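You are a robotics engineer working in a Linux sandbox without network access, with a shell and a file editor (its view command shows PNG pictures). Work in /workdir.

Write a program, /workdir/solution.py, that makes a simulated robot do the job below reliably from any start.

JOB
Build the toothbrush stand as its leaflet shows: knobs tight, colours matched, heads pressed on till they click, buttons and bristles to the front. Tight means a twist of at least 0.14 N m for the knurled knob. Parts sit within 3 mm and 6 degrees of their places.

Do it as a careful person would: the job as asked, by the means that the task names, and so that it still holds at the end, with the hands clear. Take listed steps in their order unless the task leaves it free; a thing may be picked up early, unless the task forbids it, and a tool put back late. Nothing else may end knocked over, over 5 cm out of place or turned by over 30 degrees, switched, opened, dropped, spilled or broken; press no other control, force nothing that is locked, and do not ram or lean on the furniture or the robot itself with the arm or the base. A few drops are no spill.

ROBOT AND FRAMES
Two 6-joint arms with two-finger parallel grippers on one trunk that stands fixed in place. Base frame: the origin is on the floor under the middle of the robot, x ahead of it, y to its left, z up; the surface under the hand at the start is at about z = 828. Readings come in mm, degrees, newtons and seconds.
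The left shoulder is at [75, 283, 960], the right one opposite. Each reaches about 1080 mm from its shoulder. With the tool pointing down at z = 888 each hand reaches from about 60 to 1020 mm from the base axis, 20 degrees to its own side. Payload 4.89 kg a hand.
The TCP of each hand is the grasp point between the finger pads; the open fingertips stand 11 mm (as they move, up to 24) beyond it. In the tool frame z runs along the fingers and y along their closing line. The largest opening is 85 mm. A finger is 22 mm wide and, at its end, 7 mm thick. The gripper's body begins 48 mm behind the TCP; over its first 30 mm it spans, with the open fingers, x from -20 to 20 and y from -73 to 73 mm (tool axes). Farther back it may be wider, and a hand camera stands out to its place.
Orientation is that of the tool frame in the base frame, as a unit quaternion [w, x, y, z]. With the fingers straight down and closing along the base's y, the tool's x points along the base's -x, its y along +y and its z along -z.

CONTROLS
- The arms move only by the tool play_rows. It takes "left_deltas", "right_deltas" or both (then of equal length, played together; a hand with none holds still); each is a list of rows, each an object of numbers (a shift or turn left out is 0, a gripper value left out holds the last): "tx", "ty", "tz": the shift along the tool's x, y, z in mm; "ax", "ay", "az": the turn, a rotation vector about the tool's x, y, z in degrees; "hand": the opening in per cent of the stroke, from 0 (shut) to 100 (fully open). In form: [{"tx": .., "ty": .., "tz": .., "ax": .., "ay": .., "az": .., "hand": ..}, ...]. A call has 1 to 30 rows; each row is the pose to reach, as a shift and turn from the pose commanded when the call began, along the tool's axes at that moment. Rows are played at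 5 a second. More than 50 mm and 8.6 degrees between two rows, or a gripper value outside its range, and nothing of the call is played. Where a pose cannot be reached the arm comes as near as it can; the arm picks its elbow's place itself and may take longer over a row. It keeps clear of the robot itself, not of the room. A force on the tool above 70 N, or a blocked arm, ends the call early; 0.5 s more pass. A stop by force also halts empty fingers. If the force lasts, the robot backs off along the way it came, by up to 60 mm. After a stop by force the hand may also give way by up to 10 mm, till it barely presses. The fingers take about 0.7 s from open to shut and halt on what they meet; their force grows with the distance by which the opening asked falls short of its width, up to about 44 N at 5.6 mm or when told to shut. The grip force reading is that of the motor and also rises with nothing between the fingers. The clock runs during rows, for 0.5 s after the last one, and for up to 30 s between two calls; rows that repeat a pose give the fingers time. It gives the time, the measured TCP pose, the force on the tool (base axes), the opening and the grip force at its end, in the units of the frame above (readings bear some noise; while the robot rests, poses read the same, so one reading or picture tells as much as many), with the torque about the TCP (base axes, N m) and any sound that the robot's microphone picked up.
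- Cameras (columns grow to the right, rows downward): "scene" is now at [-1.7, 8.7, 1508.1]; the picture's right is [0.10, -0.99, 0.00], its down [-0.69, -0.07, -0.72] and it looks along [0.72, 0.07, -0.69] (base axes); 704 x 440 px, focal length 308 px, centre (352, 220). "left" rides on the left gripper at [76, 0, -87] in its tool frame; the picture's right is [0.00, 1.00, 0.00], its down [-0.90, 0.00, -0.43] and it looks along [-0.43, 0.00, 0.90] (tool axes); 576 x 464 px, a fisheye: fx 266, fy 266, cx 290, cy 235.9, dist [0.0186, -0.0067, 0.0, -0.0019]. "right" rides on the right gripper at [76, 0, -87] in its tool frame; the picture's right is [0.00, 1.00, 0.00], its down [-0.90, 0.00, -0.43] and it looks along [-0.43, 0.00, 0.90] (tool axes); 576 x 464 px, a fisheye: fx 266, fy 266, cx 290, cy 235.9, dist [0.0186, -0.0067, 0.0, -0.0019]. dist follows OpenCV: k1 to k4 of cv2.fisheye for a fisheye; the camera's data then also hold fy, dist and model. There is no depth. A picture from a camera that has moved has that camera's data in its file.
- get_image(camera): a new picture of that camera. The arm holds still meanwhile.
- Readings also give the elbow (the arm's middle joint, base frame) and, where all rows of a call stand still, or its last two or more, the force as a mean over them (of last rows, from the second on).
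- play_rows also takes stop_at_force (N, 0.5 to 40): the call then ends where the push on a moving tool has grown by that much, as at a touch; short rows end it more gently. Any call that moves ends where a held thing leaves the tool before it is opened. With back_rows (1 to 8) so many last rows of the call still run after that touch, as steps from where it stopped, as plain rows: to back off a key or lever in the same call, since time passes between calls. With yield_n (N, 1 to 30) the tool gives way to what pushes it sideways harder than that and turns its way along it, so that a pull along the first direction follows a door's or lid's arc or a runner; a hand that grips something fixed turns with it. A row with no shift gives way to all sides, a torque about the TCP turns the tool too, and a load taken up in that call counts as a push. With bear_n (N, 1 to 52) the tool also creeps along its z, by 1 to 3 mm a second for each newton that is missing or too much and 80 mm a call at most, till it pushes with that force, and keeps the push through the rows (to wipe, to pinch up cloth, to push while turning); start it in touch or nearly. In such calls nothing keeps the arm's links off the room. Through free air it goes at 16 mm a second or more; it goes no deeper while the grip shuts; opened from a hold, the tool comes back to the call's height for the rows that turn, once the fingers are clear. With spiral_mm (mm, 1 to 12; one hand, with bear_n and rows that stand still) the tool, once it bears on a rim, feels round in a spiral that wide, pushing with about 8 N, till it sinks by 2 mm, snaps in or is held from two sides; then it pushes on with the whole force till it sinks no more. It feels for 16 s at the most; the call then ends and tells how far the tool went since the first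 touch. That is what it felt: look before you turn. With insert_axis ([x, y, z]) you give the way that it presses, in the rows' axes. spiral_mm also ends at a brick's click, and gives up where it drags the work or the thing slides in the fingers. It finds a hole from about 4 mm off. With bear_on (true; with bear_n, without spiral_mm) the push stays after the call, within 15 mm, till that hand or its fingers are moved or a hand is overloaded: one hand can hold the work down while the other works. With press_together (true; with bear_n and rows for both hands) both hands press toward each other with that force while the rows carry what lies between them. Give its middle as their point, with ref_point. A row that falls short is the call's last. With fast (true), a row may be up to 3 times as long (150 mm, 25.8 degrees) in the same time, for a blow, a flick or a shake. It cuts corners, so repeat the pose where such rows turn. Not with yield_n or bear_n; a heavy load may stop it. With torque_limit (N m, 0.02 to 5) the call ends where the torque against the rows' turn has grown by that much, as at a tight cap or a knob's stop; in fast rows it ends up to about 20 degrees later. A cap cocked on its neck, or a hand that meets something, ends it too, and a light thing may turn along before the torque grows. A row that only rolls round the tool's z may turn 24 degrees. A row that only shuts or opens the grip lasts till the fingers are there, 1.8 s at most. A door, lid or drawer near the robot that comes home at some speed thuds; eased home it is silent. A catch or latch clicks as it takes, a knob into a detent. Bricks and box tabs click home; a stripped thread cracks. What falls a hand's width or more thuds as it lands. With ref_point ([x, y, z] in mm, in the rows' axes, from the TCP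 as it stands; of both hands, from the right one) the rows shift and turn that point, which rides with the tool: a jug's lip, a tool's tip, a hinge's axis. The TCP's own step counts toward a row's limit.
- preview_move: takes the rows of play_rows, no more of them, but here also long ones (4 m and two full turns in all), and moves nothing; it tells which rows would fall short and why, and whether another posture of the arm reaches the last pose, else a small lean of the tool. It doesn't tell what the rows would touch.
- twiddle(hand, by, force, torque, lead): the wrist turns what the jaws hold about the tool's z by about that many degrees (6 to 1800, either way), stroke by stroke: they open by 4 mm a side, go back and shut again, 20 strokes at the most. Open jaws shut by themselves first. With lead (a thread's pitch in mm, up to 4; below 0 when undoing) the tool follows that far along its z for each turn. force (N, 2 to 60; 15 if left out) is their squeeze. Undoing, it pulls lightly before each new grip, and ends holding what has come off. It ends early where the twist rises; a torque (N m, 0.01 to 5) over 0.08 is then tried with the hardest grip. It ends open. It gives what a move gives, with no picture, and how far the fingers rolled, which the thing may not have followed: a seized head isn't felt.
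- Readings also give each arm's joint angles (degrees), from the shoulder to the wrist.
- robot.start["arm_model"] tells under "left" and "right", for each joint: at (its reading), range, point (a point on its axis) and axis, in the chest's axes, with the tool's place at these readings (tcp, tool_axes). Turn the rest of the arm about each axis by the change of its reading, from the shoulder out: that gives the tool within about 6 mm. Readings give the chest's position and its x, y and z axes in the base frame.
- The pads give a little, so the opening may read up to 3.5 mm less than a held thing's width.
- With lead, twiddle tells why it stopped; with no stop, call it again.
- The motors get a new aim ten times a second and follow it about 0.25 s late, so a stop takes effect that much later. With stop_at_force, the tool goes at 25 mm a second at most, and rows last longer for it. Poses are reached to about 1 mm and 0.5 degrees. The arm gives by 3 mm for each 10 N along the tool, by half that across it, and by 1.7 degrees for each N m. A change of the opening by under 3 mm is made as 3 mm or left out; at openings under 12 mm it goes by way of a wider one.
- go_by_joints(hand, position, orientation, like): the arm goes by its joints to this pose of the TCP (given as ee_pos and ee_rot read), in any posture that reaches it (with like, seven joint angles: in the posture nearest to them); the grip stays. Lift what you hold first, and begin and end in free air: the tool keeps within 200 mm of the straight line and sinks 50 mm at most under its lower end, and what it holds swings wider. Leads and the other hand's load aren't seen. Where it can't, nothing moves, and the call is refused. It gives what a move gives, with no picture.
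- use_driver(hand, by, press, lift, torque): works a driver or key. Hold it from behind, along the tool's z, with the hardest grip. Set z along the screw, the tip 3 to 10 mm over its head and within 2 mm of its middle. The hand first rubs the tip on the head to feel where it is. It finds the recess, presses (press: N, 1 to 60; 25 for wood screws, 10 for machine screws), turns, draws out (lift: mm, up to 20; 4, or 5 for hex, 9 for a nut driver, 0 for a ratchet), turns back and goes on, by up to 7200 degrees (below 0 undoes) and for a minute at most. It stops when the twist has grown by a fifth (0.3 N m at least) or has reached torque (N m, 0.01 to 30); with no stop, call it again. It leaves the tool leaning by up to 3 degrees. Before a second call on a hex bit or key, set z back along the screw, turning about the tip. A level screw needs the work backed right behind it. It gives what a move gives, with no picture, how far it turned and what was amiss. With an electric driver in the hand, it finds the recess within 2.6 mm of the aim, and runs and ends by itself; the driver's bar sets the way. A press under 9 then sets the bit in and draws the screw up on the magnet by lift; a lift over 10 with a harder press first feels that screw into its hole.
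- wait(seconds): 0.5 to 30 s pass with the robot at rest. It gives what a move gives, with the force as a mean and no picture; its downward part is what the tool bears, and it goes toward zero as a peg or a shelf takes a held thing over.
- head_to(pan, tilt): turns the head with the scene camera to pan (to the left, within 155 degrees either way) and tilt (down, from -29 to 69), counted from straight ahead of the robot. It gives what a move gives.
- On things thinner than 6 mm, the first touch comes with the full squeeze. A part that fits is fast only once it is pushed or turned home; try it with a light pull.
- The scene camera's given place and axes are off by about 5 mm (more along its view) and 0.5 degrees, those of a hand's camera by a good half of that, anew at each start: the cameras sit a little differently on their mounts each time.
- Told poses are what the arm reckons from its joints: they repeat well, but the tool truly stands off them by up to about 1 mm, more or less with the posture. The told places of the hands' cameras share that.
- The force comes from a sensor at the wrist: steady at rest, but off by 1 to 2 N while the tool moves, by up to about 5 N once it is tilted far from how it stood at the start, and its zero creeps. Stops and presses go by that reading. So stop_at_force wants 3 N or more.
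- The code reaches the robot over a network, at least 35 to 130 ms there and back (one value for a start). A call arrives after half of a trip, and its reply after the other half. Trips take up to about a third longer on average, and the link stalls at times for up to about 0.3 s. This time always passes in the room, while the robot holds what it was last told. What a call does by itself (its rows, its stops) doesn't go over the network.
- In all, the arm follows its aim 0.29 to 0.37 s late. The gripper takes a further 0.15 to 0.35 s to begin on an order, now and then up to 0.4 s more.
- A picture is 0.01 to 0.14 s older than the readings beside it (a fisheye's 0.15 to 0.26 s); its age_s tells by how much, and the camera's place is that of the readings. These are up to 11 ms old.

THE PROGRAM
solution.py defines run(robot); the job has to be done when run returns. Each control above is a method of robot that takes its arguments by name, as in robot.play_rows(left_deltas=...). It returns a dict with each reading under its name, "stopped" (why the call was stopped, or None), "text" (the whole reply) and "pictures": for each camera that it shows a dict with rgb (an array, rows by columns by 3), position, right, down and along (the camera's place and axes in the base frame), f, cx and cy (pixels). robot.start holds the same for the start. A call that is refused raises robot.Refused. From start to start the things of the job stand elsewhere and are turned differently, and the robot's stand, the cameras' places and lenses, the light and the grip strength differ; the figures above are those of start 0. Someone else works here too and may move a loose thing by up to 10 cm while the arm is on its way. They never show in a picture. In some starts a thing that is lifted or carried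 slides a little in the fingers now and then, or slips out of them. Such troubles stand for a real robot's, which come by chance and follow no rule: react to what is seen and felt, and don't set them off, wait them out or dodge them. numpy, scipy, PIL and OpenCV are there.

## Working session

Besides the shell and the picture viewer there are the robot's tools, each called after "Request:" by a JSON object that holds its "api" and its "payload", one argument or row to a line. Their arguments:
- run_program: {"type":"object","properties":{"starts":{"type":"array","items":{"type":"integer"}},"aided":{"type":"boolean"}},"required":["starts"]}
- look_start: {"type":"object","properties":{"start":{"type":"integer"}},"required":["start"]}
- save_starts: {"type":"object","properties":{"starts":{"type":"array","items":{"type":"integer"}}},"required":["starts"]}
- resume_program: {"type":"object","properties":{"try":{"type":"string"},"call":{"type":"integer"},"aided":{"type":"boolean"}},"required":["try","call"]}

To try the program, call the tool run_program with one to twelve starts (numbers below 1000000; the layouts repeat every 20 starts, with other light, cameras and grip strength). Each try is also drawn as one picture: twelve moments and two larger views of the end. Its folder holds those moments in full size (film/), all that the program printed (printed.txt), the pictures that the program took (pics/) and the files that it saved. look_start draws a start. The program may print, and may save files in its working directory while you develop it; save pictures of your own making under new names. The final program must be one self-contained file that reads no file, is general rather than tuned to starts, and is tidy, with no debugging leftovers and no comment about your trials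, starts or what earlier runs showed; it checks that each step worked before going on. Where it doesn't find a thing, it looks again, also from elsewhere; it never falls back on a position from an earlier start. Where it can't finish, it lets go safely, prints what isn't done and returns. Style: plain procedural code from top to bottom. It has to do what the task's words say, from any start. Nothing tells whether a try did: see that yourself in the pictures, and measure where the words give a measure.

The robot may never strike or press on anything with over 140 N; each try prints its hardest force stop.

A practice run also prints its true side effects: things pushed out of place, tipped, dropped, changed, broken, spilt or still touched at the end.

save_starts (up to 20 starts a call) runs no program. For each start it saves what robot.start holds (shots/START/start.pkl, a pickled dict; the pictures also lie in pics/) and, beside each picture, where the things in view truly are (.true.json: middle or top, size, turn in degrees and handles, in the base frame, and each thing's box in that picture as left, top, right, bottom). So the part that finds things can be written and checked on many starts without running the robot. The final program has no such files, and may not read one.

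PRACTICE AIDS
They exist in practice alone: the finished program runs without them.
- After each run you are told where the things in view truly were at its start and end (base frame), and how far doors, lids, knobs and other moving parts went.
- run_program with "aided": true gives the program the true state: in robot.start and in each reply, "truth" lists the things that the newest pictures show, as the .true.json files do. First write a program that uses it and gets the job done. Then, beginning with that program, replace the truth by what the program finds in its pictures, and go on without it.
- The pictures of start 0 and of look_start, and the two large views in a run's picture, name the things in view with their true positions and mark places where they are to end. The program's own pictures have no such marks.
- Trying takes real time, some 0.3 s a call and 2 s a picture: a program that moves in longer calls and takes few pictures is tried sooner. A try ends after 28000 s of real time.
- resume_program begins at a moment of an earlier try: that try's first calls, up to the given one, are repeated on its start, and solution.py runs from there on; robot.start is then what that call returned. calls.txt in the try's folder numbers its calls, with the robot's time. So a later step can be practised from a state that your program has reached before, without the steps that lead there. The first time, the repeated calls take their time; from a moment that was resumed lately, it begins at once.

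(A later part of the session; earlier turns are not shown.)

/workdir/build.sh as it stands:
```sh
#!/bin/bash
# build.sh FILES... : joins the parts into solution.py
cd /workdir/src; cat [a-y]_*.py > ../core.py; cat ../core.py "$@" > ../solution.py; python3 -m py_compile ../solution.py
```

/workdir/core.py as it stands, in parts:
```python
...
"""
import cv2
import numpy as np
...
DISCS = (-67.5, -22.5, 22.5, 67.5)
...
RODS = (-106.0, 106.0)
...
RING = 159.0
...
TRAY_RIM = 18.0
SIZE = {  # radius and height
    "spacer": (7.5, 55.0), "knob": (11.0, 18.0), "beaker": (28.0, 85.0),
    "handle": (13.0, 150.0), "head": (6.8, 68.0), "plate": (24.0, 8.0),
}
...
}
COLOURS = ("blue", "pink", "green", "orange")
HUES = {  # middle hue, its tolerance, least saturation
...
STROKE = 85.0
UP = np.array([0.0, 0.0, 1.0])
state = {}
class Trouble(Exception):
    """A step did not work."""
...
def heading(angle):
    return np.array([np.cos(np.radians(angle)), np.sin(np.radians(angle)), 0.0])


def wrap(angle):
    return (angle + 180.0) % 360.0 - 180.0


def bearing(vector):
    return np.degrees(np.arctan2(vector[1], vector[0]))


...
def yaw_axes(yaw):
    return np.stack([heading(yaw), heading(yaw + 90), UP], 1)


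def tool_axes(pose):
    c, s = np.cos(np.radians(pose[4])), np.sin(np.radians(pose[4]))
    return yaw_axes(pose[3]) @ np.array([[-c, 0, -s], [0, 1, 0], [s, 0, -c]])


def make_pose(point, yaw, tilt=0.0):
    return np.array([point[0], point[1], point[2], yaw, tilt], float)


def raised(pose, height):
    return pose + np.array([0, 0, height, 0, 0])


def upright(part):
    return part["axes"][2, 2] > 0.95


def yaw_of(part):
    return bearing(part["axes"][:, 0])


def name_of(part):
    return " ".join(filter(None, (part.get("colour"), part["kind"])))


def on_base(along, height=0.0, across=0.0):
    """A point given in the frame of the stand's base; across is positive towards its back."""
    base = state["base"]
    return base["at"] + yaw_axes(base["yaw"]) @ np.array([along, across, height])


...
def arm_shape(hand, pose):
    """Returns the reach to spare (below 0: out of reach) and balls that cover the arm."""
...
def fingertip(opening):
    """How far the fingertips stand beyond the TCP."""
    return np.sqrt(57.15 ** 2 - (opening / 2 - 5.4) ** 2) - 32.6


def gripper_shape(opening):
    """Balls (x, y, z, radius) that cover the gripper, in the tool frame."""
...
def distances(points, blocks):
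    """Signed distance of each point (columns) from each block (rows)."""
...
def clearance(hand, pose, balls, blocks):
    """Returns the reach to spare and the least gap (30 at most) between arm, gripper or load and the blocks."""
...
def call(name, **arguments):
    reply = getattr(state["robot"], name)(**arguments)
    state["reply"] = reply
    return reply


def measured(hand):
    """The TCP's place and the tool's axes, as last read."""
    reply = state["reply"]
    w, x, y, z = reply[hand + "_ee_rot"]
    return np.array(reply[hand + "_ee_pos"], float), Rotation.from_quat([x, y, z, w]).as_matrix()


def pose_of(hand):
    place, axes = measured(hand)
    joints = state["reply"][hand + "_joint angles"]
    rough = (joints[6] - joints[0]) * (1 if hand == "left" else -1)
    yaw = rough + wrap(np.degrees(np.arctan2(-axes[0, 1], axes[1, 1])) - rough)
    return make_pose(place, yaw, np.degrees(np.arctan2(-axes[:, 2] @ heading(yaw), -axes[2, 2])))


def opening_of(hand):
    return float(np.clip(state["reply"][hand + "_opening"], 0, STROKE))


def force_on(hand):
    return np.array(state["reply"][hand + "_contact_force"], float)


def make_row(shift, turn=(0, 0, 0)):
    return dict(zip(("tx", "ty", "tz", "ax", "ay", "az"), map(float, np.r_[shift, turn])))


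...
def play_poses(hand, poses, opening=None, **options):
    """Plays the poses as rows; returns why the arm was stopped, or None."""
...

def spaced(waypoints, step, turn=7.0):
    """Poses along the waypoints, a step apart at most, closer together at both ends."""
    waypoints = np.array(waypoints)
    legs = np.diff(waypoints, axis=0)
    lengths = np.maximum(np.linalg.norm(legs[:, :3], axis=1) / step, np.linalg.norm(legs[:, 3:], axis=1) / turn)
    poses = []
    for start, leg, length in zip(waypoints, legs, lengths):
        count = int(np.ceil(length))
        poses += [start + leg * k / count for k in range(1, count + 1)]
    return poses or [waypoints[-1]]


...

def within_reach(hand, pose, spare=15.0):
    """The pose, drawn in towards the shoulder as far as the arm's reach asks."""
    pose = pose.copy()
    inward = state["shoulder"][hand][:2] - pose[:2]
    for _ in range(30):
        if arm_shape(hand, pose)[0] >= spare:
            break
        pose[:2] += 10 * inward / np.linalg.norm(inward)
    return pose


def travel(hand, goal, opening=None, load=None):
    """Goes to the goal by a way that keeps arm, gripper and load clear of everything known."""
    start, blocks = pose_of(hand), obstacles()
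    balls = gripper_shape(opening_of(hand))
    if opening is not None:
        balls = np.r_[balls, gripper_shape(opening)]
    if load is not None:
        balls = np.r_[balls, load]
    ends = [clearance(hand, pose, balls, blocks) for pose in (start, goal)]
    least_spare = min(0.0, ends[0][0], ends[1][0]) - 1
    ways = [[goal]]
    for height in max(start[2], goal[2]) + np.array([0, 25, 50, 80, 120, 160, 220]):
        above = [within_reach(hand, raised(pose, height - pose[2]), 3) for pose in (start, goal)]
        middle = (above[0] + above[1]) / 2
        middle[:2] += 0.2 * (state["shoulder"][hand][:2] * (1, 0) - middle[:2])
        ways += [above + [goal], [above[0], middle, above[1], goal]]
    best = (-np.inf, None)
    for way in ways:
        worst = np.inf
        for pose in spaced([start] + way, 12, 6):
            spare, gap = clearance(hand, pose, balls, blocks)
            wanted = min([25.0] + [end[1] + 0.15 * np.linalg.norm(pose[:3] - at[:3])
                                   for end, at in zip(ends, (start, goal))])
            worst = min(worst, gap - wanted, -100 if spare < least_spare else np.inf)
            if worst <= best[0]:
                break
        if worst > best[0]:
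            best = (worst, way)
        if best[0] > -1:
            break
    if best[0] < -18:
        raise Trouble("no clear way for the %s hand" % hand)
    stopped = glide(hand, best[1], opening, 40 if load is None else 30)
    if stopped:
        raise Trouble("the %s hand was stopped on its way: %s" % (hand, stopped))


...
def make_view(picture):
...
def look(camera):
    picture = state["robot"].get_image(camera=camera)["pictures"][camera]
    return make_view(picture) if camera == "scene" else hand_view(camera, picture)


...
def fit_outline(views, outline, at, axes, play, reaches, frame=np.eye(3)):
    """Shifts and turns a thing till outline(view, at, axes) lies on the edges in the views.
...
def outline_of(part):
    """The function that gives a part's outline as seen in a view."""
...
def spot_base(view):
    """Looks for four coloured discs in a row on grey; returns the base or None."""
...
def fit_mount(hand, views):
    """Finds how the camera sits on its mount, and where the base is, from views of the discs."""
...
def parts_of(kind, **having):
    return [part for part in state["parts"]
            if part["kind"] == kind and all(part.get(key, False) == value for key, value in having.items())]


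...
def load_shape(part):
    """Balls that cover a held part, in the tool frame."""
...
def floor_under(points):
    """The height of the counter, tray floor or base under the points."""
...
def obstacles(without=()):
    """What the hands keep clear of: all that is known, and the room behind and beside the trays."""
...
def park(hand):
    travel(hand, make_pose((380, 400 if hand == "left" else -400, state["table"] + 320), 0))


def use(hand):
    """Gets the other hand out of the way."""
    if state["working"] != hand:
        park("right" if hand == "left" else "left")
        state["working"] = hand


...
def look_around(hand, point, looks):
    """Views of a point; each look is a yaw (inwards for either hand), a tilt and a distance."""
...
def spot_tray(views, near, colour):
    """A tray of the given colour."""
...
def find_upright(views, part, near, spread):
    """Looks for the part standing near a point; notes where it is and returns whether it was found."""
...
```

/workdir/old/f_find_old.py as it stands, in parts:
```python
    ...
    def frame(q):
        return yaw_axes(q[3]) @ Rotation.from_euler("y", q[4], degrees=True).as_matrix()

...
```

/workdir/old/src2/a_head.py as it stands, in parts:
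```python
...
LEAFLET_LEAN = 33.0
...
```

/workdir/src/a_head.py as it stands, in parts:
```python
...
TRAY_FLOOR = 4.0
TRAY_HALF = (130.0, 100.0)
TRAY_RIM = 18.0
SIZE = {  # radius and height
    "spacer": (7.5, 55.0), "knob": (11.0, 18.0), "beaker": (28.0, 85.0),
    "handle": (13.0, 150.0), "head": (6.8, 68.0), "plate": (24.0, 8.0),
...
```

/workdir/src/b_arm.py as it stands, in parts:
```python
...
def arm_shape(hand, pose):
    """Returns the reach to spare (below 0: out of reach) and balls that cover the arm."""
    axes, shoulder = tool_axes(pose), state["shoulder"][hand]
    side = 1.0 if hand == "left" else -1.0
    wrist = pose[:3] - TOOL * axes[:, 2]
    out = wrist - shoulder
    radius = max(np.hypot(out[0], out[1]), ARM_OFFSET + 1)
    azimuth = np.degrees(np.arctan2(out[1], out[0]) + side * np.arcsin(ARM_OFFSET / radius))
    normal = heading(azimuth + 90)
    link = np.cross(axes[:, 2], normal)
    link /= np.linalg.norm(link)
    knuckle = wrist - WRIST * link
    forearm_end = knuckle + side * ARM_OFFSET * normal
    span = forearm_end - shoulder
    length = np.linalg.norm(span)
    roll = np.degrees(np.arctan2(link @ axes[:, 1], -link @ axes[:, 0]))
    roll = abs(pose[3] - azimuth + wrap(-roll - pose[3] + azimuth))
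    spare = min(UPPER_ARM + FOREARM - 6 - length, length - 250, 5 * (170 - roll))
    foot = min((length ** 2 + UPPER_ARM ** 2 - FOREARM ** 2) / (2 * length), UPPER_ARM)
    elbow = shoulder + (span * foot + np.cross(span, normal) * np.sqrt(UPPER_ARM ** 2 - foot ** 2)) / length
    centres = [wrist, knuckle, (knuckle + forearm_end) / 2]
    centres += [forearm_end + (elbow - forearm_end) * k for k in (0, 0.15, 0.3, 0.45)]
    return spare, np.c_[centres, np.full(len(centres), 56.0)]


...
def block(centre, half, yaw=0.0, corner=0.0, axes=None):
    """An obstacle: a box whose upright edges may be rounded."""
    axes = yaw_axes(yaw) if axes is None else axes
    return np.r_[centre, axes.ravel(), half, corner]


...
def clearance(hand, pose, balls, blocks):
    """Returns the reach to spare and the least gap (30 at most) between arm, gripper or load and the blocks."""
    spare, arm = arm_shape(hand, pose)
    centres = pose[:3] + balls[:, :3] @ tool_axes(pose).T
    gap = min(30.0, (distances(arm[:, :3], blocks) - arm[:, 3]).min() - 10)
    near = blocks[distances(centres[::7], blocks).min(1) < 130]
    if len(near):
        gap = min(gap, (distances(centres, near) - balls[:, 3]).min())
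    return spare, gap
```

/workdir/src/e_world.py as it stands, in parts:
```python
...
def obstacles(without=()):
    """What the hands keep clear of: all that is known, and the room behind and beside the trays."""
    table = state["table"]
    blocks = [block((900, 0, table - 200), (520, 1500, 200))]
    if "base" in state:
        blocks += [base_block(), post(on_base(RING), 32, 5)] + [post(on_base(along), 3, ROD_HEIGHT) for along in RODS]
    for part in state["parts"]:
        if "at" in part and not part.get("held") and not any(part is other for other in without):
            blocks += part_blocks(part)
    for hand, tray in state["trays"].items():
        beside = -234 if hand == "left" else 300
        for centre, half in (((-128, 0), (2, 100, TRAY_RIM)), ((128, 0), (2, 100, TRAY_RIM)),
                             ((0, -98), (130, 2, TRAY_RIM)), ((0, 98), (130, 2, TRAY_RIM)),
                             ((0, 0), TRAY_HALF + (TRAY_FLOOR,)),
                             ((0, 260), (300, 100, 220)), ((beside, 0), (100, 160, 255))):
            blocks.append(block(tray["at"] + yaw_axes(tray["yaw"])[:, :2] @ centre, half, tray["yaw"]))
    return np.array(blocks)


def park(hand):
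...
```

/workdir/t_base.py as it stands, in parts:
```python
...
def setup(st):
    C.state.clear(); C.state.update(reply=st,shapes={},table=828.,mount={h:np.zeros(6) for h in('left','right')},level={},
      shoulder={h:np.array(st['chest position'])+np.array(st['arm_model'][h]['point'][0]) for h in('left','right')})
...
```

```bash
cd /workdir && python3 - <<'E'
s=open('src/c_move.py').read()
a=s.index('def spaced'); b=s.index('def within_reach'); c=s.index('def travel')
mid='''def spaced(waypoints, step, turn=8.0):
    """Poses along the waypoints, at most a step or a turn apart."""
    waypoints = np.array(waypoints)
    legs = np.diff(waypoints, axis=0)
    lengths = np.maximum(np.linalg.norm(legs[:, :3], axis=1) / step, np.linalg.norm(legs[:, 3:], axis=1) / turn)
    poses = []
    for start, leg, length in zip(waypoints, legs, lengths):
        count = int(np.ceil(length))
        poses += [start + leg * k / count for k in range(1, count + 1)]
    return poses or [waypoints[-1]]


def glide(hand, waypoints, opening=None, step=35.0, **options):
    """Moves through the waypoints and comes to rest."""
    start = pose_of(hand)
    poses = [start] + spaced([start] + list(waypoints), step)
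    if len(poses) > 3:
        poses[1:-1] = [0.7 * poses[0] + 0.3 * poses[1]] + poses[1:-1] + [0.3 * poses[-2] + 0.7 * poses[-1]]
    stopped = play_poses(hand, poses[1:] + poses[-1:], opening, **options)
    if stopped:
        raise Trouble("the %s hand was stopped: %s" % (hand, stopped))


def shift(hand, by, step=5.0, **options):
    """Shifts the tool in a straight line; returns why it was stopped, or None."""
    by = measured(hand)[1].T @ np.asarray(by, float)
    count = int(np.clip(np.ceil(np.linalg.norm(by) / step), 1, 29))
    rows = [make_row(by * k / count) for k in range(1, count + 1)]
    return play(hand, rows + rows[-1:], **options)["stopped"]


def set_opening(hand, opening):
    """Opens or shuts the fingers; returns the opening reached."""
    play(hand, [{"hand": 100 * opening / STROKE}] * 2)
    return opening_of(hand)


def carried(hand):
    """Balls that cover what the hand holds."""
    return np.concatenate([np.zeros((0, 4))] + [load_shape(part) for part in state["parts"] if part.get("held") == hand])


'''
t=s[c:]
t=t.replace('def travel(hand, goal, opening=None, load=None):','def travel(hand, goal, opening=None):')
t=t.replace('''    balls = gripper_shape(opening_of(hand))
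    if opening is not None:
        balls = np.r_[balls, gripper_shape(opening)]
    if load is not None:
        balls = np.r_[balls, load]
''','''    load = carried(hand)
    balls = np.r_[gripper_shape(opening_of(hand)), load]
    if opening is not None and abs(opening - opening_of(hand)) > 3:
        balls = np.r_[balls, gripper_shape(opening)]
''')
t=t.replace("spaced([start] + way, 12, 6)","spaced([start] + way, 16, 8)")
t=t[:t.index('    stopped = glide')]+'''    glide(hand, best[1], opening, 35 if len(load) else 45)
'''
open('src/c_move.py','w').write(s[:a]+mid+s[b:c]+t)

s=open('src/a_head.py').read()
s=s.replace('''COLOURS = (''','''SEAT = {  # how high a part's foot ends above the base, and how far above that it meets its rod, hole or ring
    "spacer": (0.0, 74.5), "plate": (55.0, 19.5), "knob": (68.5, 6.0),
    "handle": (0.0, 63.0), "head": (143.0, 7.0), "beaker": (0.0, 5.0),
}
GRASP = {  # the height at which a part is taken, how far beyond the TCP that lies, and its width there
    "spacer": (42.0, 5.0, 16.0), "plate": (10.0, 12.5, 48.0), "knob": (12.0, 15.0, 22.0),
    "handle": (103.0, 5.0, 26.0), "head": (55.0, 1.0, 13.0), "beaker": (68.0, 5.0, 56.0),
}
HEAD_TRAVEL = 13.0
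COLOURS = (''')
open('src/a_head.py','w').write(s)
E
cat > src/g_survey.py <<'E'


# ---------------------------------------------------------------- surveying

CALIBRATION_LOOKS = ((0, 0, 170), (0, -28, 140), (70, 0, 115), (100, 22, 120),
                     (0, 12, 115), (-70, 25, 120), (-120, 0, 115), (-40, -15, 125))
TRAY_LOOKS = {"left": ((0, 0, 150), (70, 0, 150), (-20, -20, 170)),
              "right": ((0, -20, 190), (40, -30, 170), (-40, -30, 170))}
SEARCH_LOOKS = ((0, -15, 200), (65, 0, 180), (-50, -20, 180))


def find_base():
    """Finds the base roughly, with the head's camera or else with a hand's."""
    base = spot_base(make_view(state["robot"].start["pictures"]["scene"]))
    for hand, sideways in (("right", 0), ("left", 0), ("right", -200), ("left", 200)):
        if base is None:
            base = spot_base(look_around(hand, (720, sideways, state["table"]), ((0, 0, 330),))[0])
    if base is None:
        raise Trouble("the base was not found")
    state["base"] = base


def calibrate(hand):
    """Looks at the discs from many sides to find the camera's true place on the hand."""
    for _ in range(2):
        views = look_around(hand, on_base(0), CALIBRATION_LOOKS[:1])
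        state["base"] = spot_base(views[0]) or state["base"]
        if fit_mount(hand, views + look_around(hand, on_base(0), CALIBRATION_LOOKS[1:])):
            return
    raise Trouble("the base could not be measured")


def survey_tray(hand, colour, parts):
    """Finds the tray on the hand's side of the base, and the parts in it."""
    side, views, tray = 1 if hand == "left" else -1, [], None
    for aside, ahead in ((280, 0), (340, -90), (220, 90)):
        if tray is None:
            point = on_base(36) + (ahead, side * aside, 0)
            views += look_around(hand, point, ((0, -10, 270),))
            tray = spot_tray(views, point, colour)
    if tray is None:
        raise Trouble("the %s tray was not found" % hand)
    state["trays"][hand] = tray
    views = look_around(hand, tray["at"] + UP * (10 if hand == "left" else 60), TRAY_LOOKS[hand])
    for part in parts:
        near = tray["at"] + UP * (TRAY_RIM if part["kind"] == "plate" else 0)
        part["lost"] = not find_upright(views, part, near, 140)
        if part["lost"]:
            part["last seen"] = near
    return views


def face_by_row(parts):
    """Handles and heads that stand in a row in their tray face across that row."""
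    standing = [part for part in parts if "at" in part]
    tray = yaw_axes(state["trays"]["right"]["yaw"])
    slopes = []
    for first, second in itertools.combinations(standing, 2):
        along, across, _ = (first["at"] - second["at"]) @ tray
        if first["kind"] == second["kind"] and abs(across) < 0.1 * abs(along):
            slopes.append(np.degrees(np.arctan(across / along)))
    for part in standing:
        part["axes"] = tray @ yaw_axes(np.median(slopes) if slopes else 0.0)


def survey():
    brushes = [{"kind": kind, "colour": colour} for kind in ("handle", "head") for colour in COLOURS]
    others = [{"kind": kind} for kind in ("plate", "beaker", "spacer", "spacer", "knob", "knob")]
    state["parts"] = brushes + others
    find_base()
    calibrate("right")
    survey_tray("right", "grey", brushes)
    face_by_row(brushes)
    calibrate("left")
    survey_tray("left", "black", others)
    for part in state["parts"]:
        if part["lost"]:
            search(part)


def nearer_hand(point):
    spare = {hand: arm_shape(hand, make_pose(np.r_[point[:2], state["table"] + 200], 0))[0] for hand in state["mount"]}
    return state["working"] if spare[state["working"]] > 20 else max(spare, key=spare.get)


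def search(part):
    """Looks for a part where it was last seen, then all over the work area."""
    last = part.pop("at", part.get("last seen"))
    part["last seen"] = last
    middle = on_base(36)
    sweep = [middle + (ahead, aside, 0) for ahead in (-70, 130) for aside in (-460, -230, 0, 230, 420)]
    for point in [last] + sorted(sweep, key=lambda point: np.linalg.norm(point - last)):
        point = np.r_[point[:2], state["table"] + TRAY_RIM]
        views = look_around(nearer_hand(point), point + UP * 20, SEARCH_LOOKS)
        if find_upright(views, part, point, 140):
            part["lost"] = False
            return
    raise Trouble("the %s was not found" % name_of(part))


def follow_stand(views, reaches=(6, 3, 1.5)):
    """Measures anew where the stand is; returns whether the views showed it."""
    base = state["base"]
    before = base["at"], yaw_axes(base["yaw"])
    at, axes, _, count = fit_outline(views, stand_outline, *before, (8, 8, 0, 0, 0, 3), reaches)
    if count < 45:
        return False
    base["at"], base["yaw"] = at, bearing(axes[:, 0])
    for part in state["parts"]:
        if part.get("placed"):
            part["at"] = at + axes @ before[1].T @ (part["at"] - before[0])
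            part["axes"] = axes @ before[1].T @ part["axes"]
    return True
E
cat > src/h_plan.py <<'E'


# ---------------------------------------------------------------- choosing a grip
# A grip is the foot and the axes of a part in the tool frame. A target is the point where the
# foot is to end, how far above it the way down begins, and the yaws allowed (None: any).

def wide(part):
    """The opening with which the fingers pass the part."""
    return GRASP[part["kind"]][2] + (14 if part["kind"] in ("handle", "head") else 18)


def grasps(part):
    """The poses from which the part could be taken, each with how awkward it is."""
    kind, at, axes = part["kind"], part["at"], part["axes"]
    height, depth, width = GRASP[kind]
    if kind == "plate":
        options = [(along, bearing(way * axes[:, 0]), -np.degrees(np.arcsin(way * axes[2, 0])))
                   for along in (0, -45, 45) for way in (-1, 1)]
    else:
        turns = (90, 270) if kind == "head" else range(0, 360, 15)
        options = [(0, yaw_of(part) + turn, tilt) for turn in turns for tilt in (0, -10, 10, -20, 20, -30, 30, -38)]
    floor, beyond = floor_under(at), fingertip(width) - depth
    for along, yaw, tilt in options:
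        point = at + axes @ (along, 0, height)
        corner = beyond * np.cos(np.radians(tilt)) + 11 * abs(np.sin(np.radians(tilt)))
        point[2] = max(point[2], floor + 3 + corner)
        for yaw in wrap(yaw) + np.array([-360, 0, 360]):
            if abs(yaw) < 200:
                pose = make_pose(point, yaw, tilt)
                pose[:3] -= depth * tool_axes(pose)[:, 2]
                yield pose, abs(along) / 40 + abs(tilt) / 14 + (abs(yaw) / 100) ** 2


def grip_at(part, place, axes):
    return axes.T @ (part["at"] - place), axes.T @ part["axes"]


def pose_for(grip, foot, yaw):
    """The pose with that yaw in which the gripped part stands upright with its foot at the point."""
    offset, axes = grip
    pose = make_pose(foot, yaw, np.degrees(np.arctan2(axes[0, 2], -axes[2, 2])))
    pose[:3] -= tool_axes(pose) @ offset
    return pose


def tool_yaws(grip, yaws):
    """The tool's yaws that give the gripped part one of the yaws allowed."""
    if yaws is None:
        return np.arange(-180.0, 181.0, 15.0)
    own = bearing(tool_axes(pose_for(grip, np.zeros(3), 0)) @ grip[1][:, 0])
    options = np.add.outer(wrap(np.array(yaws) - own), (-360, 0, 360)).ravel()
    return options[np.abs(options) < 200]


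def rating(hand, pose, rise, opening, blocks):
    """What it costs in reach and room to come down on a pose; infinite if it can't be done."""
    spare = min(arm_shape(hand, pose)[0], arm_shape(hand, raised(pose, rise))[0])
    balls = gripper_shape(opening)
    if spare < 2 or clearance(hand, pose, balls, blocks)[1] < 1.5:
        return np.inf
    gap = min(clearance(hand, raised(pose, height), balls, blocks)[1] for height in (12, 40))
    return np.inf if gap < 3 else max(0, 25 - spare) / 15 + max(0, 14 - gap) / 3


def clear_height(part, pose):
    """How far above a grasp the fingertips are clear of the part's top."""
    radius, height = SIZE[part["kind"]]
    top = part["at"][2] + max(height * part["axes"][2, 2], radius)
    return max(30.0, top + 42 - pose[2])


def best_placing(hand, part, grip, targets, blocks, start_yaw, limit=np.inf):
    """The cheapest way to bring a gripped part to one of the targets: cost, target, tool yaw."""
    best = (limit, None, None)
    for number, (foot, rise, yaws) in enumerate(targets):
        options = [(0.15 * number + (abs(yaw) / 100) ** 2 + abs(yaw - start_yaw) / 200, yaw) for yaw in tool_yaws(grip, yaws)]
        for cost, yaw in sorted(options):
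            if cost < best[0]:
                cost += rating(hand, pose_for(grip, foot, yaw), rise + 12, wide(part), blocks)
                best = min(best, (cost, targets[number], yaw), key=lambda option: option[0])
    return best


def choose_grip(part, targets):
    """The best hand, grasp pose, target and yaw at the target; None if there is no way."""
    blocks = obstacles([part])
    options = [(cost + 1.5 * (hand != state["working"]), hand, pose)
               for pose, cost in grasps(part) for hand in state["mount"]]
    best, plan, hopeless = np.inf, None, set()
    for cost, hand, pose in sorted(options, key=lambda option: option[0]):
        if cost >= best:
            break
        if (hand, pose[4]) in hopeless:
            continue
        cost += rating(hand, pose, clear_height(part, pose), wide(part), blocks)
        if cost < best:
            grip = grip_at(part, pose[:3], tool_axes(pose))
            more, target, yaw = best_placing(hand, part, grip, targets, blocks, pose[3], best - cost)
            if target is not None:
                best, plan = cost + more, (hand, pose, target, yaw)
            elif plan is None and all(yaws is None for _, _, yaws in targets) and upright(part):
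                hopeless.add((hand, pose[4]))
    return plan


def seat_target(part):
    """The part's place on the stand."""
    kind, yaw = part["kind"], state["base"]["yaw"]
    height, entry = SEAT[kind]
    return on_base(part["along"], height), entry, {"plate": (yaw, yaw + 180), "handle": (yaw,), "head": (yaw,)}.get(kind)


def resting_targets(part):
    """Free places on the counter in front of the base, where either hand can take a part up again."""
    left, right = (state["trays"][hand]["at"] for hand in ("left", "right"))
    blocks = obstacles([part])[1:]
    spots = np.array([left + share * (right - left) + (ahead, 0, 0)
                      for share in np.arange(0.25, 0.76, 0.05) for ahead in (-110, -85, -60, -30, 0, 30)])
    room = distances(spots + UP * 10, blocks).min(0) - SIZE[part["kind"]][0]
    merit = np.minimum(room, 50) - 0.1 * np.abs(spots[:, 1])
    return [(spots[number], 15.0, None) for number in np.argsort(-merit)[:6] if room[number] > 15]
E
cat > src/i_handle.py <<'E'


# ---------------------------------------------------------------- taking and placing

NUDGES = ((0, 0), (0, 0), (1.3, 0), (-1.3, 0), (0, 1.3), (0, -1.3), (2.6, 0), (-2.6, 0),
          (1.5, 1.5), (-1.5, -1.5), (1.5, -1.5), (-1.5, 1.5))


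def holds(hand, part):
    return abs(opening_of(hand) - GRASP[part["kind"]][2]) < 5


def in_hand(part):
    """Notes and returns where the held part's foot now is."""
    place, axes = measured(part["held"])
    part["at"], part["axes"] = place + axes @ part["grip"][0], axes @ part["grip"][1]
    return part["at"]


def take(hand, part, pose):
    """Looks at the part once more, grips and lifts it. Returns False if it has moved too far for that pose."""
    use(hand)
    height, before = clear_height(part, pose), part["at"]
    travel(hand, raised(pose, height), wide(part))
    if not find_upright([look(hand)], part, before, 25):
        raise Trouble("the %s is not where it was" % name_of(part))
    if np.linalg.norm(part["at"] - before) > 6:
        return False
    pose = pose + np.r_[part["at"] - before, 0, 0]
    glide(hand, [raised(pose, height - 14), pose], step=14, stop_at_force=10)
    set_opening(hand, 0)
    if not holds(hand, part):
        raise Trouble("the fingers missed the %s" % name_of(part))
    offset, axes = grip_at(part, *measured(hand))
    part.update(held=hand, placed=False, grip=(offset * (1, 0, 1), axes))
    glide(hand, [raised(pose, 35)], step=15)
    return True


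def measure_grip(view, part):
    """Measures how the part sits in the fingers; returns whether the view showed it."""
    hand, kind = part["held"], part["kind"]
    in_hand(part)
    play = {"plate": (4, 3, 2, 0.5, 4, 2), "handle": (3, 1.5, 0.5, 0.5, 1.5, 0),
            "head": (3, 1.5, 0.5, 0.5, 0.5, 0), "beaker": (3, 1.5, 2, 0.5, 2, 0)}.get(kind, (3, 1, 0, 0, 0, 0))
    at, axes, share, _ = fit_outline([view], outline_of(part), part["at"], part["axes"], play,
                                     (5, 2.5, 1.5), yaw_axes(pose_of(hand)[3]))
    if share < 0.25:
        return False
    part.update(at=at, axes=axes)
    part["grip"] = grip_at(part, *measured(hand))
    return True


def poise(part, foot, yaw, yaws):
    """Brings the held part upright, its foot to the point, turned to whichever yaw allowed is nearest."""
    hand = part["held"]
    if yaws is not None:
        yaw = min(tool_yaws(part["grip"], yaws), key=lambda option: abs(option - yaw), default=yaw)
    pose = pose_for(part["grip"], foot, yaw)
    glide(hand, [pose], step=20)
    for _ in range(3 if part["kind"] == "plate" else 2):
        miss = foot - in_hand(part)
        twist = yaw - pose_of(hand)[3] if part["kind"] == "plate" else 0.0
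        if np.hypot(miss[0], miss[1]) + 1.85 * abs(twist) < (0.85 if part["kind"] == "plate" else 0.7):
            break
        glide(hand, [pose_of(hand) + np.r_[miss, twist, 0]])


def feel_down(part, level, force):
    """Lowers the held part till it touches; returns how far above the level its foot then is."""
    hand = part["held"]
    shift(hand, UP * (level - in_hand(part)[2]), stop_at_force=force)
    if not holds(hand, part):
        raise Trouble("the %s slipped out" % name_of(part))
    return in_hand(part)[2] - level


def aim(part):
    """Looks at the stand and at the held part; returns the part's place on the stand."""
    view = look(part["held"])
    if not follow_stand([view]):
        raise Trouble("the stand is not where it was")
    measure_grip(view, part)
    foot, entry, yaws = seat_target(part)
    if part["kind"] == "head":
        handle = parts_of("handle", colour=part["colour"])[0]
        check_seated([view], handle)
        foot = handle["at"] + handle["axes"][:, 2] * SEAT["head"][0]
    return foot, entry, yaws


def insert(part, yaw):
    """Carries the held part to the stand and lowers it into its place, feeling for the way in."""
    hand, kind = part["held"], part["kind"]
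    foot, entry, yaws = seat_target(part)
    hover = pose_for(part["grip"], foot + UP * (entry + 12), yaw)
    if kind == "plate":
        aside = heading(yaw + 90)
        hover[:3] -= 70 * aside * np.sign(aside[0])
    travel(hand, hover)
    for attempt, nudge in enumerate(NUDGES):
        if attempt == 0 or (attempt == 1 and kind != "plate"):
            foot, entry, yaws = aim(part)
            if kind == "plate":
                glide(hand, [pose_for(part["grip"], foot + UP * (entry + 12), yaw)])
        poise(part, foot + UP * (entry + 3) + yaw_axes(yaw)[:, :2] @ nudge, yaw, yaws)
        if kind == "plate" and not plate_starts(part, foot[2] + entry):
            short = entry
        else:
            short = feel_down(part, foot[2] - 3, 4) - 3
        if 2 < short < entry - 7:
            shift(hand, 0.3 * force_on(hand) * (1, 1, 0))
            short = feel_down(part, foot[2] - 3, 9) - 3
        if short < max(2.5, min(entry - 7, 5)):
            return
        glide(hand, [raised(pose_of(hand), entry + 4 - short)], step=20)
    raise Trouble("the %s does not go into its place" % name_of(part))


def plate_starts(part, level):
    """Lowers the plate a little way onto the rods; returns whether both have entered."""
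    hand, lean = part["held"], part["grip"][1][:, 2]
    short = feel_down(part, level - 6, 3)
    measure_grip(look(hand), part)
    return short < 2.5 and np.degrees(np.linalg.norm(part["grip"][1][:, 2] - lean)) < 1.2


def let_go(part):
    """Opens the fingers and lifts them clear of the part."""
    hand = part["held"]
    in_hand(part)
    part["held"] = False
    set_opening(hand, wide(part))
    pose = pose_of(hand)
    glide(hand, [within_reach(hand, raised(pose, clear_height(part, pose)), 0)], step=25)


def set_down(part, foot, yaw):
    """Stands the held part on the counter."""
    travel(part["held"], pose_for(part["grip"], foot + UP * 22, yaw))
    feel_down(part, foot[2] - 12, 4)
    let_go(part)
    part["at"][2] = foot[2]
    part["axes"] = yaw_axes(yaw_of(part))


def check_seated(views, part):
    """Measures a part on the stand; raises Trouble unless it sits in its place."""
    kind = part["kind"]
    play = (4, 4, 4, 2, 2, 2) if kind == "plate" else (0.4, 0.4, 4, 1, 1, 0) if kind == "handle" else (1.5, 1.5, 3, 0.3, 0.3, 0)
    foot = seat_target(part)[0] - UP * HEAD_TRAVEL * (kind == "head")
    at, axes, share, _ = fit_outline(views, outline_of(part), foot, yaw_axes(yaw_of(part)), play, (6, 3, 1.5))
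    if share < 0.3 or abs(at[2] - foot[2]) > 4 or np.linalg.norm((at - foot)[:2]) > 4 or axes[2, 2] < 0.998:
        raise Trouble("the %s does not sit in its place" % name_of(part))
    part.update(at=np.r_[at[:2], foot[2]], axes=axes)


def press_head(part):
    """Presses the held head, which rests on its shaft, down till it clicks."""
    hand, clicked = part["held"], False
    for push in (HEAD_TRAVEL + 8, 7, 6, 5, 5, 4, 4):
        shift(hand, -UP * push, step=6)
        clicked = "snap" in state["reply"]["text"] or "click" in state["reply"]["text"]
        if clicked or force_on(hand)[2] > 50:
            break
    shift(hand, UP * 0.5 * max(force_on(hand)[2], 0), step=8)
    if not clicked:
        raise Trouble("the %s did not click" % name_of(part))


def roll(hand, by, **options):
    count = int(np.ceil(abs(by) / 24))
    return play(hand, [make_row((0, 0, 0), (0, 0, by * k / count)) for k in range(1, count + 1)], **options)


def tighten(knob):
    """Spins the knob down its rod with long, light strokes, then twists it tight."""
    blocks, point = obstacles([knob]), on_base(knob["along"], SEAT["knob"][0] + 28)
    balls, sweeps = gripper_shape(32), {}
    for hand in state["mount"]:
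        yaws = [yaw for yaw in range(-230, 231, 5)
                if min(np.subtract(clearance(hand, make_pose(point, yaw), balls, blocks), (3, 4))) > 0]
        sweeps[hand] = max(np.split(yaws, np.flatnonzero(np.diff(yaws) > 5) + 1), key=len)
    hand = max(sweeps, key=lambda hand: len(sweeps[hand]) + 20 * (hand == state["working"]))
    if len(sweeps[hand]) < 30:
        raise Trouble("there is no room to turn the knob")
    middle = (sweeps[hand][0] + sweeps[hand][-1]) / 2
    sweep = min(312.0, np.ptp(sweeps[hand]) - 10)
    if knob.get("held") == hand and abs(pose_of(hand)[4]) < 3:
        knob["held"] = False
        set_opening(hand, 32)
    else:
        if knob.get("held"):
            let_go(knob)
        use(hand)
        travel(hand, within_reach(hand, make_pose(point + UP * 35, 0), 0), 32)
        follow_stand([look(hand)])
        point = on_base(knob["along"], SEAT["knob"][0] + 28)
        glide(hand, [make_pose(point + UP * 22, 0), make_pose(point, 0)], step=12, stop_at_force=10)
    turned = 0.0
    while turned + sweep < 5.3 * 360:
        roll(hand, pose_of(hand)[3] - middle - sweep / 2)
        glide(hand, [make_pose(point - UP * turned / 360, middle + sweep / 2)])
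        set_opening(hand, 20)
        stopped = roll(hand, sweep, torque_limit=0.1)["stopped"]
        turned += middle + sweep / 2 - pose_of(hand)[3]
        set_opening(hand, 32)
        if stopped:
            break
    roll(hand, pose_of(hand)[3] - middle)
    glide(hand, [make_pose(point - UP * turned / 360, middle)])
    reply = call("twiddle", hand=hand, by=900, lead=1.0, torque=0.2)
    knob["at"] = on_base(knob["along"], SEAT["plate"][0] + SIZE["plate"][1])
    glide(hand, [within_reach(hand, raised(pose_of(hand), 40), 0)], step=25)


def recover(part):
    """Frees the hand after a mishap; the part has then to be looked for."""
    hand = state["working"]
    if part.get("held") and holds(hand, part):
        glide(hand, [within_reach(hand, raised(pose_of(hand), 25), 0)], step=12)
        _, target, yaw = best_placing(hand, part, part["grip"], resting_targets(part), obstacles(), pose_of(hand)[3])
        if target is not None:
            set_down(part, target[0], yaw)
            return
    if part.get("held"):
        in_hand(part)
    part.update(held=False, placed=False, lost=True)
    set_opening(hand, wide(part))
    glide(hand, [within_reach(hand, raised(pose_of(hand), 70), 0)], step=25)


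def install(part, along):
    """Brings a part to its place on the stand and makes it fast; tries again after a mishap."""
    part["along"], kind = along, part["kind"]
    for _ in range(8):
        if part["lost"]:
            search(part)
        try:
            direct = choose_grip(part, [seat_target(part)]) if upright(part) else None
            plan = direct or choose_grip(part, resting_targets(part))
            if plan is None:
                break
            hand, pose, target, yaw = plan
            if not take(hand, part, pose):
                continue
            if not direct:
                set_down(part, target[0], yaw)
                continue
            insert(part, yaw)
            in_hand(part)
            part["placed"] = True
            if kind == "knob":
                tighten(part)
                return
            if kind == "head":
                press_head(part)
                parts_of("handle", colour=part["colour"])[0]["topped"] = True
            let_go(part)
            if kind != "spacer":
                check_seated([look(hand)], part)
            return
        except Trouble as trouble:
            print("Trying again:", trouble)
            recover(part)
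    raise Trouble("the %s could not be put in its place" % name_of(part))
E
cat > src/j_main.py <<'E'


# ---------------------------------------------------------------- the job

def begin(robot):
    state.clear()
    start, hands = robot.start, ("left", "right")
    state.update(robot=robot, reply=start, shapes={}, parts=[], trays={}, table=828.0, working=None,
                 mount={hand: np.zeros(6) for hand in hands},
                 shoulder={hand: np.add(start["chest position"], start["arm_model"][hand]["point"][0]) for hand in hands})


def build():
    survey()
    rods = sorted(RODS, key=lambda along: -on_base(along)[1])
    for along, spacer in zip(rods, sorted(parts_of("spacer"), key=lambda part: -part["at"][1])):
        install(spacer, along)
    install(parts_of("plate")[0], 0.0)
    for along, knob in zip(rods, sorted(parts_of("knob"), key=lambda part: -part["at"][0])):
        install(knob, along)
    discs = sorted(zip(DISCS, state["base"]["colours"]), key=lambda disc: -on_base(disc[0])[1])
    for kind in ("handle", "head"):
        for along, colour in discs:
            install(parts_of(kind, colour=colour)[0], along)
    install(parts_of("beaker")[0], RING)


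def run(robot):
    begin(robot)
    try:
        build()
        park(state["working"])
    except (Trouble, robot.Refused) as trouble:
        print("Not done:", trouble)
E
sed -i 's/^import cv2$/import itertools\n\nimport cv2/' src/a_head.py; ./build.sh z_none.py
cat > t_plan.py <<'E'
import core as C, numpy as np, time, sys
from t_base import setup
from devlib import start
from dev_truth2 import load as truth
from t_fit import tpart
def world(s):
    st=start(s); setup(st); T=truth(s); get=lambda n:[t for t in T if n in t['name']]
    b=get('base')[0]; C.state.update(working='left',base=dict(at=np.r_[b['centre'][:2],850.5]-36*C.heading(b['yaw']),yaw=b['yaw'],colours=list(C.COLOURS)))
    P=[p for p in map(tpart,T) if p]
    for p in P:
        p['axes']=C.yaw_axes(p.pop('yaw')); p['lost']=False
        if p['kind'] not in('handle','head'): del p['colour']
    pl=get('plate')[0]
    C.state.update(parts=P,trays=dict(left=dict(at=np.r_[pl['centre'][:2],828]-65*C.heading(pl['yaw']+90),yaw=pl['yaw']),right=dict(at=np.r_[np.mean([t['centre'] for t in get('brush h')],0)[:2],828],yaw=get('handle')[0]['yaw'])))
def fake(part,along):
    part['along']=along; out=[]
    for i in range(3):
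        t=time.time(); d=C.choose_grip(part,[C.seat_target(part)]); plan=d or C.choose_grip(part,C.resting_targets(part)); t=time.time()-t
        if plan is None: out.append('FAIL'); break
        h,pose,tg,yaw=plan; C.state['working']=h; g=C.grip_at(part,pose[:3],C.tool_axes(pose)); q=C.pose_for(g,tg[0],yaw)
        out.append(f"{h[0]}{pose[3]:.0f}>{yaw:.0f}"+(f"/{pose[4]:.0f}" if abs(pose[4])>1 else '')+('' if d else '*')+(f'({t:.1f}s)' if t>.8 else ''))
        part['at']=tg[0].copy(); part['axes']=C.tool_axes(q)@g[1]
        if d: break
    part['placed']=True; part['at']=C.seat_target(part)[0]-C.UP*{'head':13,'knob':5.5}.get(part['kind'],0)
    print(part['kind'][:2]+':'+','.join(out),end=' ')
if __name__=='__main__':
  C.install=fake; C.survey=lambda:None
  for s in (map(int,sys.argv[1:]) if sys.argv[1:] else range(20)):
    world(s); print(s,end=' '); C.build(); print()
E
time python3 t_plan.py
```

```text
0 sp:FAIL sp:l-18>-15/-10 pl:l-94>-86 kn:l-4>0/-30 kn:l-4>0/-10 ha:r-28>-26 ha:r-58>-56 ha:r-58>-56 ha:r-58>-56 he:r2>4/-10 he:r2>4/-20 he:r2>4 he:r2>4/10 be:r13>75/-20 
1 sp:l19>15/-38 sp:l84>30/-20 pl:FAIL kn:l-57>-30/30 kn:l7>0/-20 ha:r44>37/-10 ha:r59>52 ha:r59>52 ha:r59>52 he:r-1>-8/-10 he:r-1>-8/-20 he:r-1>-8 he:r-1>-8/10 be:r25>45/-20 
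2 sp:FAIL sp:l58>30/-30 pl:FAIL kn:FAIL kn:l-13>-15/-38 ha:r58>62/-20 ha:r58>62/-10 ha:r58>62 ha:r-62>-58 he:r-2>2/-20 he:r-2>2/-20 he:r-2>2/-10 he:r-2>2/-20 be:r28>60/-30 
3 sp:FAIL sp:l57>30/-10 pl:FAIL kn:l4>0/-30 kn:l4>0/-20 ha:l-64>-70/-20 ha:l56>50 ha:r56>50 ha:r56>50 he:r-4>-10/-20 he:r-4>-10/-30 he:r-4>-10 he:l-4>-10 be:l32>45 
4 sp:FAIL sp:FAIL pl:FAIL kn:l-10>-15/-38 kn:l3>0/-30 ha:r62>53/-20 ha:r77>68/-20 ha:r-88>-97/10 ha:r62>53 he:r2>-7/-30 he:r2>-7/-20 he:r2>-7/-10 he:r2>-7/-10 be:r22>45/-20 
5 sp:l48>30/-30 sp:l15>15/-38 pl:FAIL kn:FAIL kn:l-12>-15/-38 ha:r-90>80/-20 ha:r-90>80/-10 ha:r-90>80 ha:r-90>80 he:r0>170/20 he:r0>170/10 he:r0>0/-30*,r0>170 he:r0>170 be:l28>45 
6 sp:l36>30/-10 sp:l88>30/-10 pl:FAIL kn:l0>0/-38 kn:l0>0/-20 ha:r-77>76 ha:r-77>76 ha:r-77>76 ha:r-77>76 he:r-2>151/10 he:r-2>151 he:r-2>151/-20 he:r-2>151 be:r36>30/-10 
7 sp:r74>30/-38 sp:r28>15/-20 pl:FAIL kn:r35>30/-38 kn:r31>30/-30 ha:r31>25 ha:r61>55 ha:r61>55 ha:r61>55 he:r1>-5 he:r1>-5/-20 he:r1>-5 he:r1>-5/10 be:r23>60 
8 sp:FAIL sp:l2>0/-20 pl:FAIL kn:l-70>-30/30 kn:l-10>-15/-20 ha:r24>33 ha:r54>63 ha:r54>63 ha:r54>63 he:r-6>3 he:r-6>3/-20 he:r-6>3 he:r-6>3/10 be:r31>60 
9 sp:l37>30/-20 sp:l31>30/-30 pl:FAIL kn:FAIL kn:l-15>-15/-30 ha:r-29>-31 ha:r61>59 ha:r61>59 ha:r-59>-61 he:r1>-1/-10 he:r1>-1/-20 he:r1>-1 he:r1>-1/10 be:l21>60 
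10 sp:FAIL sp:l30>30/-10 pl:FAIL kn:l0>0/-30 kn:l0>0/-20 ha:r40>45/-10 ha:r70>75/-10 ha:r55>60 ha:r55>60 he:r-5>0/-20 he:r-5>0/-30 he:r-5>0 he:r-5>0/-30 be:l25>60 
11 sp:FAIL sp:l64>30/-30 pl:FAIL kn:l-4>0/-30 kn:l-4>0/-20 ha:r45>43/-10 ha:r60>58 ha:r60>58 ha:r60>58 he:r0>-2/-20 he:r0>-2/-20 he:r0>-2 he:r0>-2 be:r26>60/-20 
12 sp:l84>30/-10 sp:l3>0 pl:FAIL kn:l-4>0/-30 kn:l-4>0/-20 ha:r30>36 ha:r-60>-54 ha:r-60>-54 ha:r-60>-54 he:r0>6 he:r0>6/-20 he:r0>6 he:r0>6/10 be:r-29>-45 
13 sp:l52>30/-20 sp:l-20>-15 pl:l-90>-86 kn:l0>0/-30 kn:l0>0/-10 ha:l-4>4/-38 ha:l-79>-71/-10 ha:r-109>-101/10 ha:r71>79/-10 he:l-4>4 he:l-4>4/-20 he:l-4>4 he:l-4>4/-10 be:l18>75 
14 sp:l33>30/-30 sp:l8>0 pl:FAIL kn:l43>30/-30 kn:l-6>0/-10 ha:r30>19 ha:r60>49 ha:r60>49 ha:r60>49 he:r0>-11/-10 he:r0>-11/-20 he:r0>-11 he:r0>-11/10 be:r28>45/-20 
15 sp:l76>30/-38 sp:l5>0/-10 pl:FAIL kn:l-4>0/-30 kn:l-4>0/-20 ha:r-30>-27 ha:r-60>-57 ha:r-60>-57 ha:r-60>-57 he:r0>3 he:r0>3/-20 he:r0>3 he:r0>3/10 be:r41>-45/-10 
16 sp:FAIL sp:l60>30/-20 pl:FAIL kn:l43>30/-30 kn:l-2>0/-20 ha:r45>48/-10 ha:r-60>-57 ha:r-60>-57 ha:r-60>-57 he:r0>3/-20 he:r0>3/-20 he:r0>3 he:r0>3/-20 be:r28>60/-20 
17 sp:l51>30/-20 sp:l71>30/-10 pl:l-99>-52 kn:l5>0/-30 kn:l-7>0/-10 ha:r81>-67 ha:r66>-82 ha:r81>-67 ha:r81>-67 he:r-174>38 he:r6>-142 he:r6>-142/-10 he:r6>-142 be:r33>-30/-10 
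18 sp:l46>30/-38 sp:l13>-15/-38 pl:FAIL kn:r25>15/-20 kn:r55>30/-10 ha:r117>-50 ha:r57>-110 ha:r87>-80 ha:r87>-80 he:r-3>190/10 he:l-3>-170 he:r-3>0/-20*,r180>10 he:r-3>0*,r180>10 be:r-20>-45 
19 sp:l0>0/-10 sp:l4>0 pl:FAIL kn:FAIL kn:l4>0/-20 ha:r57>61/-20 ha:r72>76/-20 ha:r-93>-89/10 ha:r57>61 he:r-3>1/-30 he:r-3>1/-30 he:r-3>1/-20 he:r-3>1/-30 be:l31>60 
real	0m51.509s
user	0m50.736s
sys	0m0.304s
```

```bash
cd /workdir && python3 - <<'E'
s=open('src/e_world.py').read()
a=s.index('    for hand, tray in state["trays"].items():\n        beside'); b=s.index('    return np.array(blocks)')
s=s[:a]+'''    for hand, tray in state["trays"].items():
        axes = yaw_axes(tray["yaw"])
        for centre, half in (((-128, 0), (2, 100, TRAY_RIM)), ((128, 0), (2, 100, TRAY_RIM)),
                             ((0, -98), (130, 2, TRAY_RIM)), ((0, 98), (130, 2, TRAY_RIM)),
                             ((0, 0), TRAY_HALF + (TRAY_FLOOR,)), ((0, 265), (300, 100, 215))):
            blocks.append(block(tray["at"] + axes[:, :2] @ centre, half, axes=axes))
        if hand == "left":  # the leaflet leans back beside this tray
            leaning = axes @ Rotation.from_euler("x", 90 - LEAFLET_LEAN, degrees=True).as_matrix()
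            blocks.append(block(tray["at"] + axes @ (-336, -130, 0) + leaning @ (0, 148, -90), (200, 148, 90), axes=leaning))
'''+s[b:]
open('src/e_world.py','w').write(s)
s=open('src/a_head.py').read()
s=s.replace("TRAY_RIM = 18.0\n","TRAY_RIM = 18.0\nLEAFLET_LEAN = 33.0\n")
open('src/a_head.py','w').write(s)
s=open('src/b_arm.py').read()
s=s.replace("np.full(len(centres), 56.0)","np.full(len(centres), 52.0)").replace("- arm[:, 3]).min() - 10)","- arm[:, 3]).min())")
open('src/b_arm.py','w').write(s)
E
./build.sh z_none.py; time python3 t_plan.py
```

```text
0 sp:l80>30/-30 sp:l-33>-30 pl:l86>94 kn:l-4>0 kn:l-4>0 ha:r-28>-26 ha:r-58>-56 ha:r-58>-56 ha:r-58>-56 he:r2>4/-10 he:r2>4 he:r2>4 he:r2>4 be:r13>75/-20 
1 sp:l-41>-30 sp:l54>30 pl:l93>82 kn:l3>0 kn:l7>0 ha:r44>37/-10 ha:r59>52 ha:r59>52 ha:r59>52 he:r-1>-8/-10 he:r-1>-8 he:r-1>-8 he:r-1>-8 be:r25>60/-20 
2 sp:l91>30/-30 sp:l88>30/-10 pl:l-88>-88 kn:l2>0 kn:l62>30 ha:r58>62/-20 ha:r58>62/-10 ha:r73>77/-10 ha:r-62>-58 he:r-2>2/-20 he:r-2>2/-20 he:r-2>2/-10 he:r-2>2/-10 be:r28>60/-30 
3 sp:l85>30/-20 sp:l12>15 pl:l94>80 kn:l19>15 kn:l4>0 ha:l-64>-70/-20 ha:l56>50 ha:r56>50 ha:r56>50 he:r-4>-10/-20 he:r-4>-10/-10 he:r-4>-10 he:r-4>-10 be:r32>60/-20 
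4 sp:l88>30/-10 sp:l78>0/-30 pl:l88>30*,r30>83 kn:l5>0/-10 kn:l-27>-30/-20 ha:r62>53/-20 ha:r77>68/-20 ha:r77>68/-10 ha:r62>53 he:r2>-7/-30 he:r2>-7/-20 he:r2>-7/-10 he:r2>-7/-10 be:r22>60/-20 
5 sp:l-72>-30 sp:l45>30 pl:l93>80 kn:l15>15 kn:l63>30 ha:r-90>80/-20 ha:r-90>80/-10 ha:r-90>80 ha:r-90>80 he:r0>170/20 he:r0>170/10 he:r0>170 he:r0>170 be:l-32>-75 
6 sp:l6>0 sp:l-77>-30 pl:l90>61 kn:l0>0 kn:l0>0 ha:r-77>76 ha:r-77>76 ha:r-77>76 ha:r-77>76 he:r-2>151/10 he:r-2>151 he:r-2>151 he:r-2>151 be:r36>30/-10 
7 sp:l-91>-30/10 sp:l13>15 pl:l87>85 kn:l5>0 kn:l1>0 ha:r31>25 ha:r61>55 ha:r61>55 ha:r61>55 he:r1>-5 he:r1>-5 he:r1>-5 he:r1>-5 be:r23>60 
8 sp:FAIL sp:l-13>-15 pl:l-85>-87 kn:l5>0 kn:l5>0 ha:r24>33 ha:r54>63 ha:r54>63 ha:r54>63 he:r-6>3 he:r-6>3 he:r-6>3 he:r-6>3 be:r-59>-60/10 
9 sp:l7>0 sp:l46>30 pl:l90>89 kn:l15>15 kn:l-60>-30 ha:r-29>-31 ha:r61>59 ha:r61>59 ha:r-59>-61 he:r1>-1/-10 he:r1>-1 he:r1>-1 he:r1>-1 be:l21>60 
10 sp:FAIL sp:l0>0 pl:l90>90 kn:l0>0 kn:l0>0 ha:r40>45/-10 ha:r70>75/-10 ha:r55>60 ha:r55>60 he:r-5>0/-20 he:r-5>0/-10 he:r-5>0 he:r-5>0 be:l25>60 
11 sp:l73>30/-20 sp:l49>0/-10 pl:l86>88 kn:l11>15 kn:l-4>0/-10 ha:r45>43/-10 ha:r60>58 ha:r60>58 ha:r60>58 he:r0>-2/-20 he:r0>-2/-10 he:r0>-2 he:r0>-2 be:r26>60/-20 
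12 sp:l84>30 sp:l3>0 pl:l-94>-84 kn:l-4>0 kn:l-4>0 ha:r30>36 ha:r-60>-54 ha:r-60>-54 ha:r-60>-54 he:r0>6 he:r0>6 he:r0>6 he:r0>6 be:r31>75 
13 sp:l7>0 sp:l-20>-15 pl:l-90>-86 kn:l0>0 kn:l0>0 ha:l-4>4/-38 ha:l-79>-71/-10 ha:r56>64/-10 ha:r71>79/-10 he:l-4>4 he:l-4>4/-20 he:l-4>4 he:l-4>4/-10 be:l18>75 
14 sp:l-72>-30 sp:l8>0 pl:l88>79 kn:l13>15 kn:l-6>0 ha:r30>19 ha:r60>49 ha:r60>49 ha:r60>49 he:r0>-11/-10 he:r0>-11 he:r0>-11 he:r0>-11 be:r28>60/-20 
15 sp:l76>30/-10 sp:l5>0 pl:l86>93 kn:l-4>0 kn:l-4>0 ha:r-30>-27 ha:r-60>-57 ha:r-60>-57 ha:r-60>-57 he:r0>3 he:r0>3 he:r0>3 he:r0>3 be:r41>75/-10 
16 sp:l89>30/-30 sp:l30>30 pl:l-92>-87 kn:l13>15 kn:l-17>-15 ha:r45>48/-10 ha:r-60>-57 ha:r-60>-57 ha:r-60>-57 he:r0>3/-20 he:r0>3/-10 he:r0>3 he:r0>3 be:r28>60/-20 
17 sp:l-84>-30 sp:l-19>-30 pl:l-99>-52 kn:l5>0 kn:l-7>-30 ha:r81>-67 ha:r81>-67 ha:r81>-67 ha:r81>-67 he:r-174>38 he:r6>-142 he:r6>-142 he:r6>-142 be:r33>-30/-10 
18 sp:l76>30/-20 sp:l28>15/-20 pl:l-95>-80 kn:l-5>0 kn:l-20>-30/-10 ha:r102>-65 ha:r72>-95 ha:r87>-80 ha:r87>-80 he:r-3>190 he:l-3>-170 he:r-183>10 he:r-3>0*,r180>10 be:r-20>-60 
19 sp:l0>0 sp:l4>0 pl:l94>91 kn:l64>30/10 kn:l-11>-15 ha:r57>61/-20 ha:r72>76/-20 ha:r72>76/-10 ha:r57>61 he:r-3>1/-30 he:r-3>1/-20 he:r-3>1/-20 he:r-3>1/-10 be:l31>60 
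real	0m38.454s
user	0m38.364s
sys	0m0.121s
```

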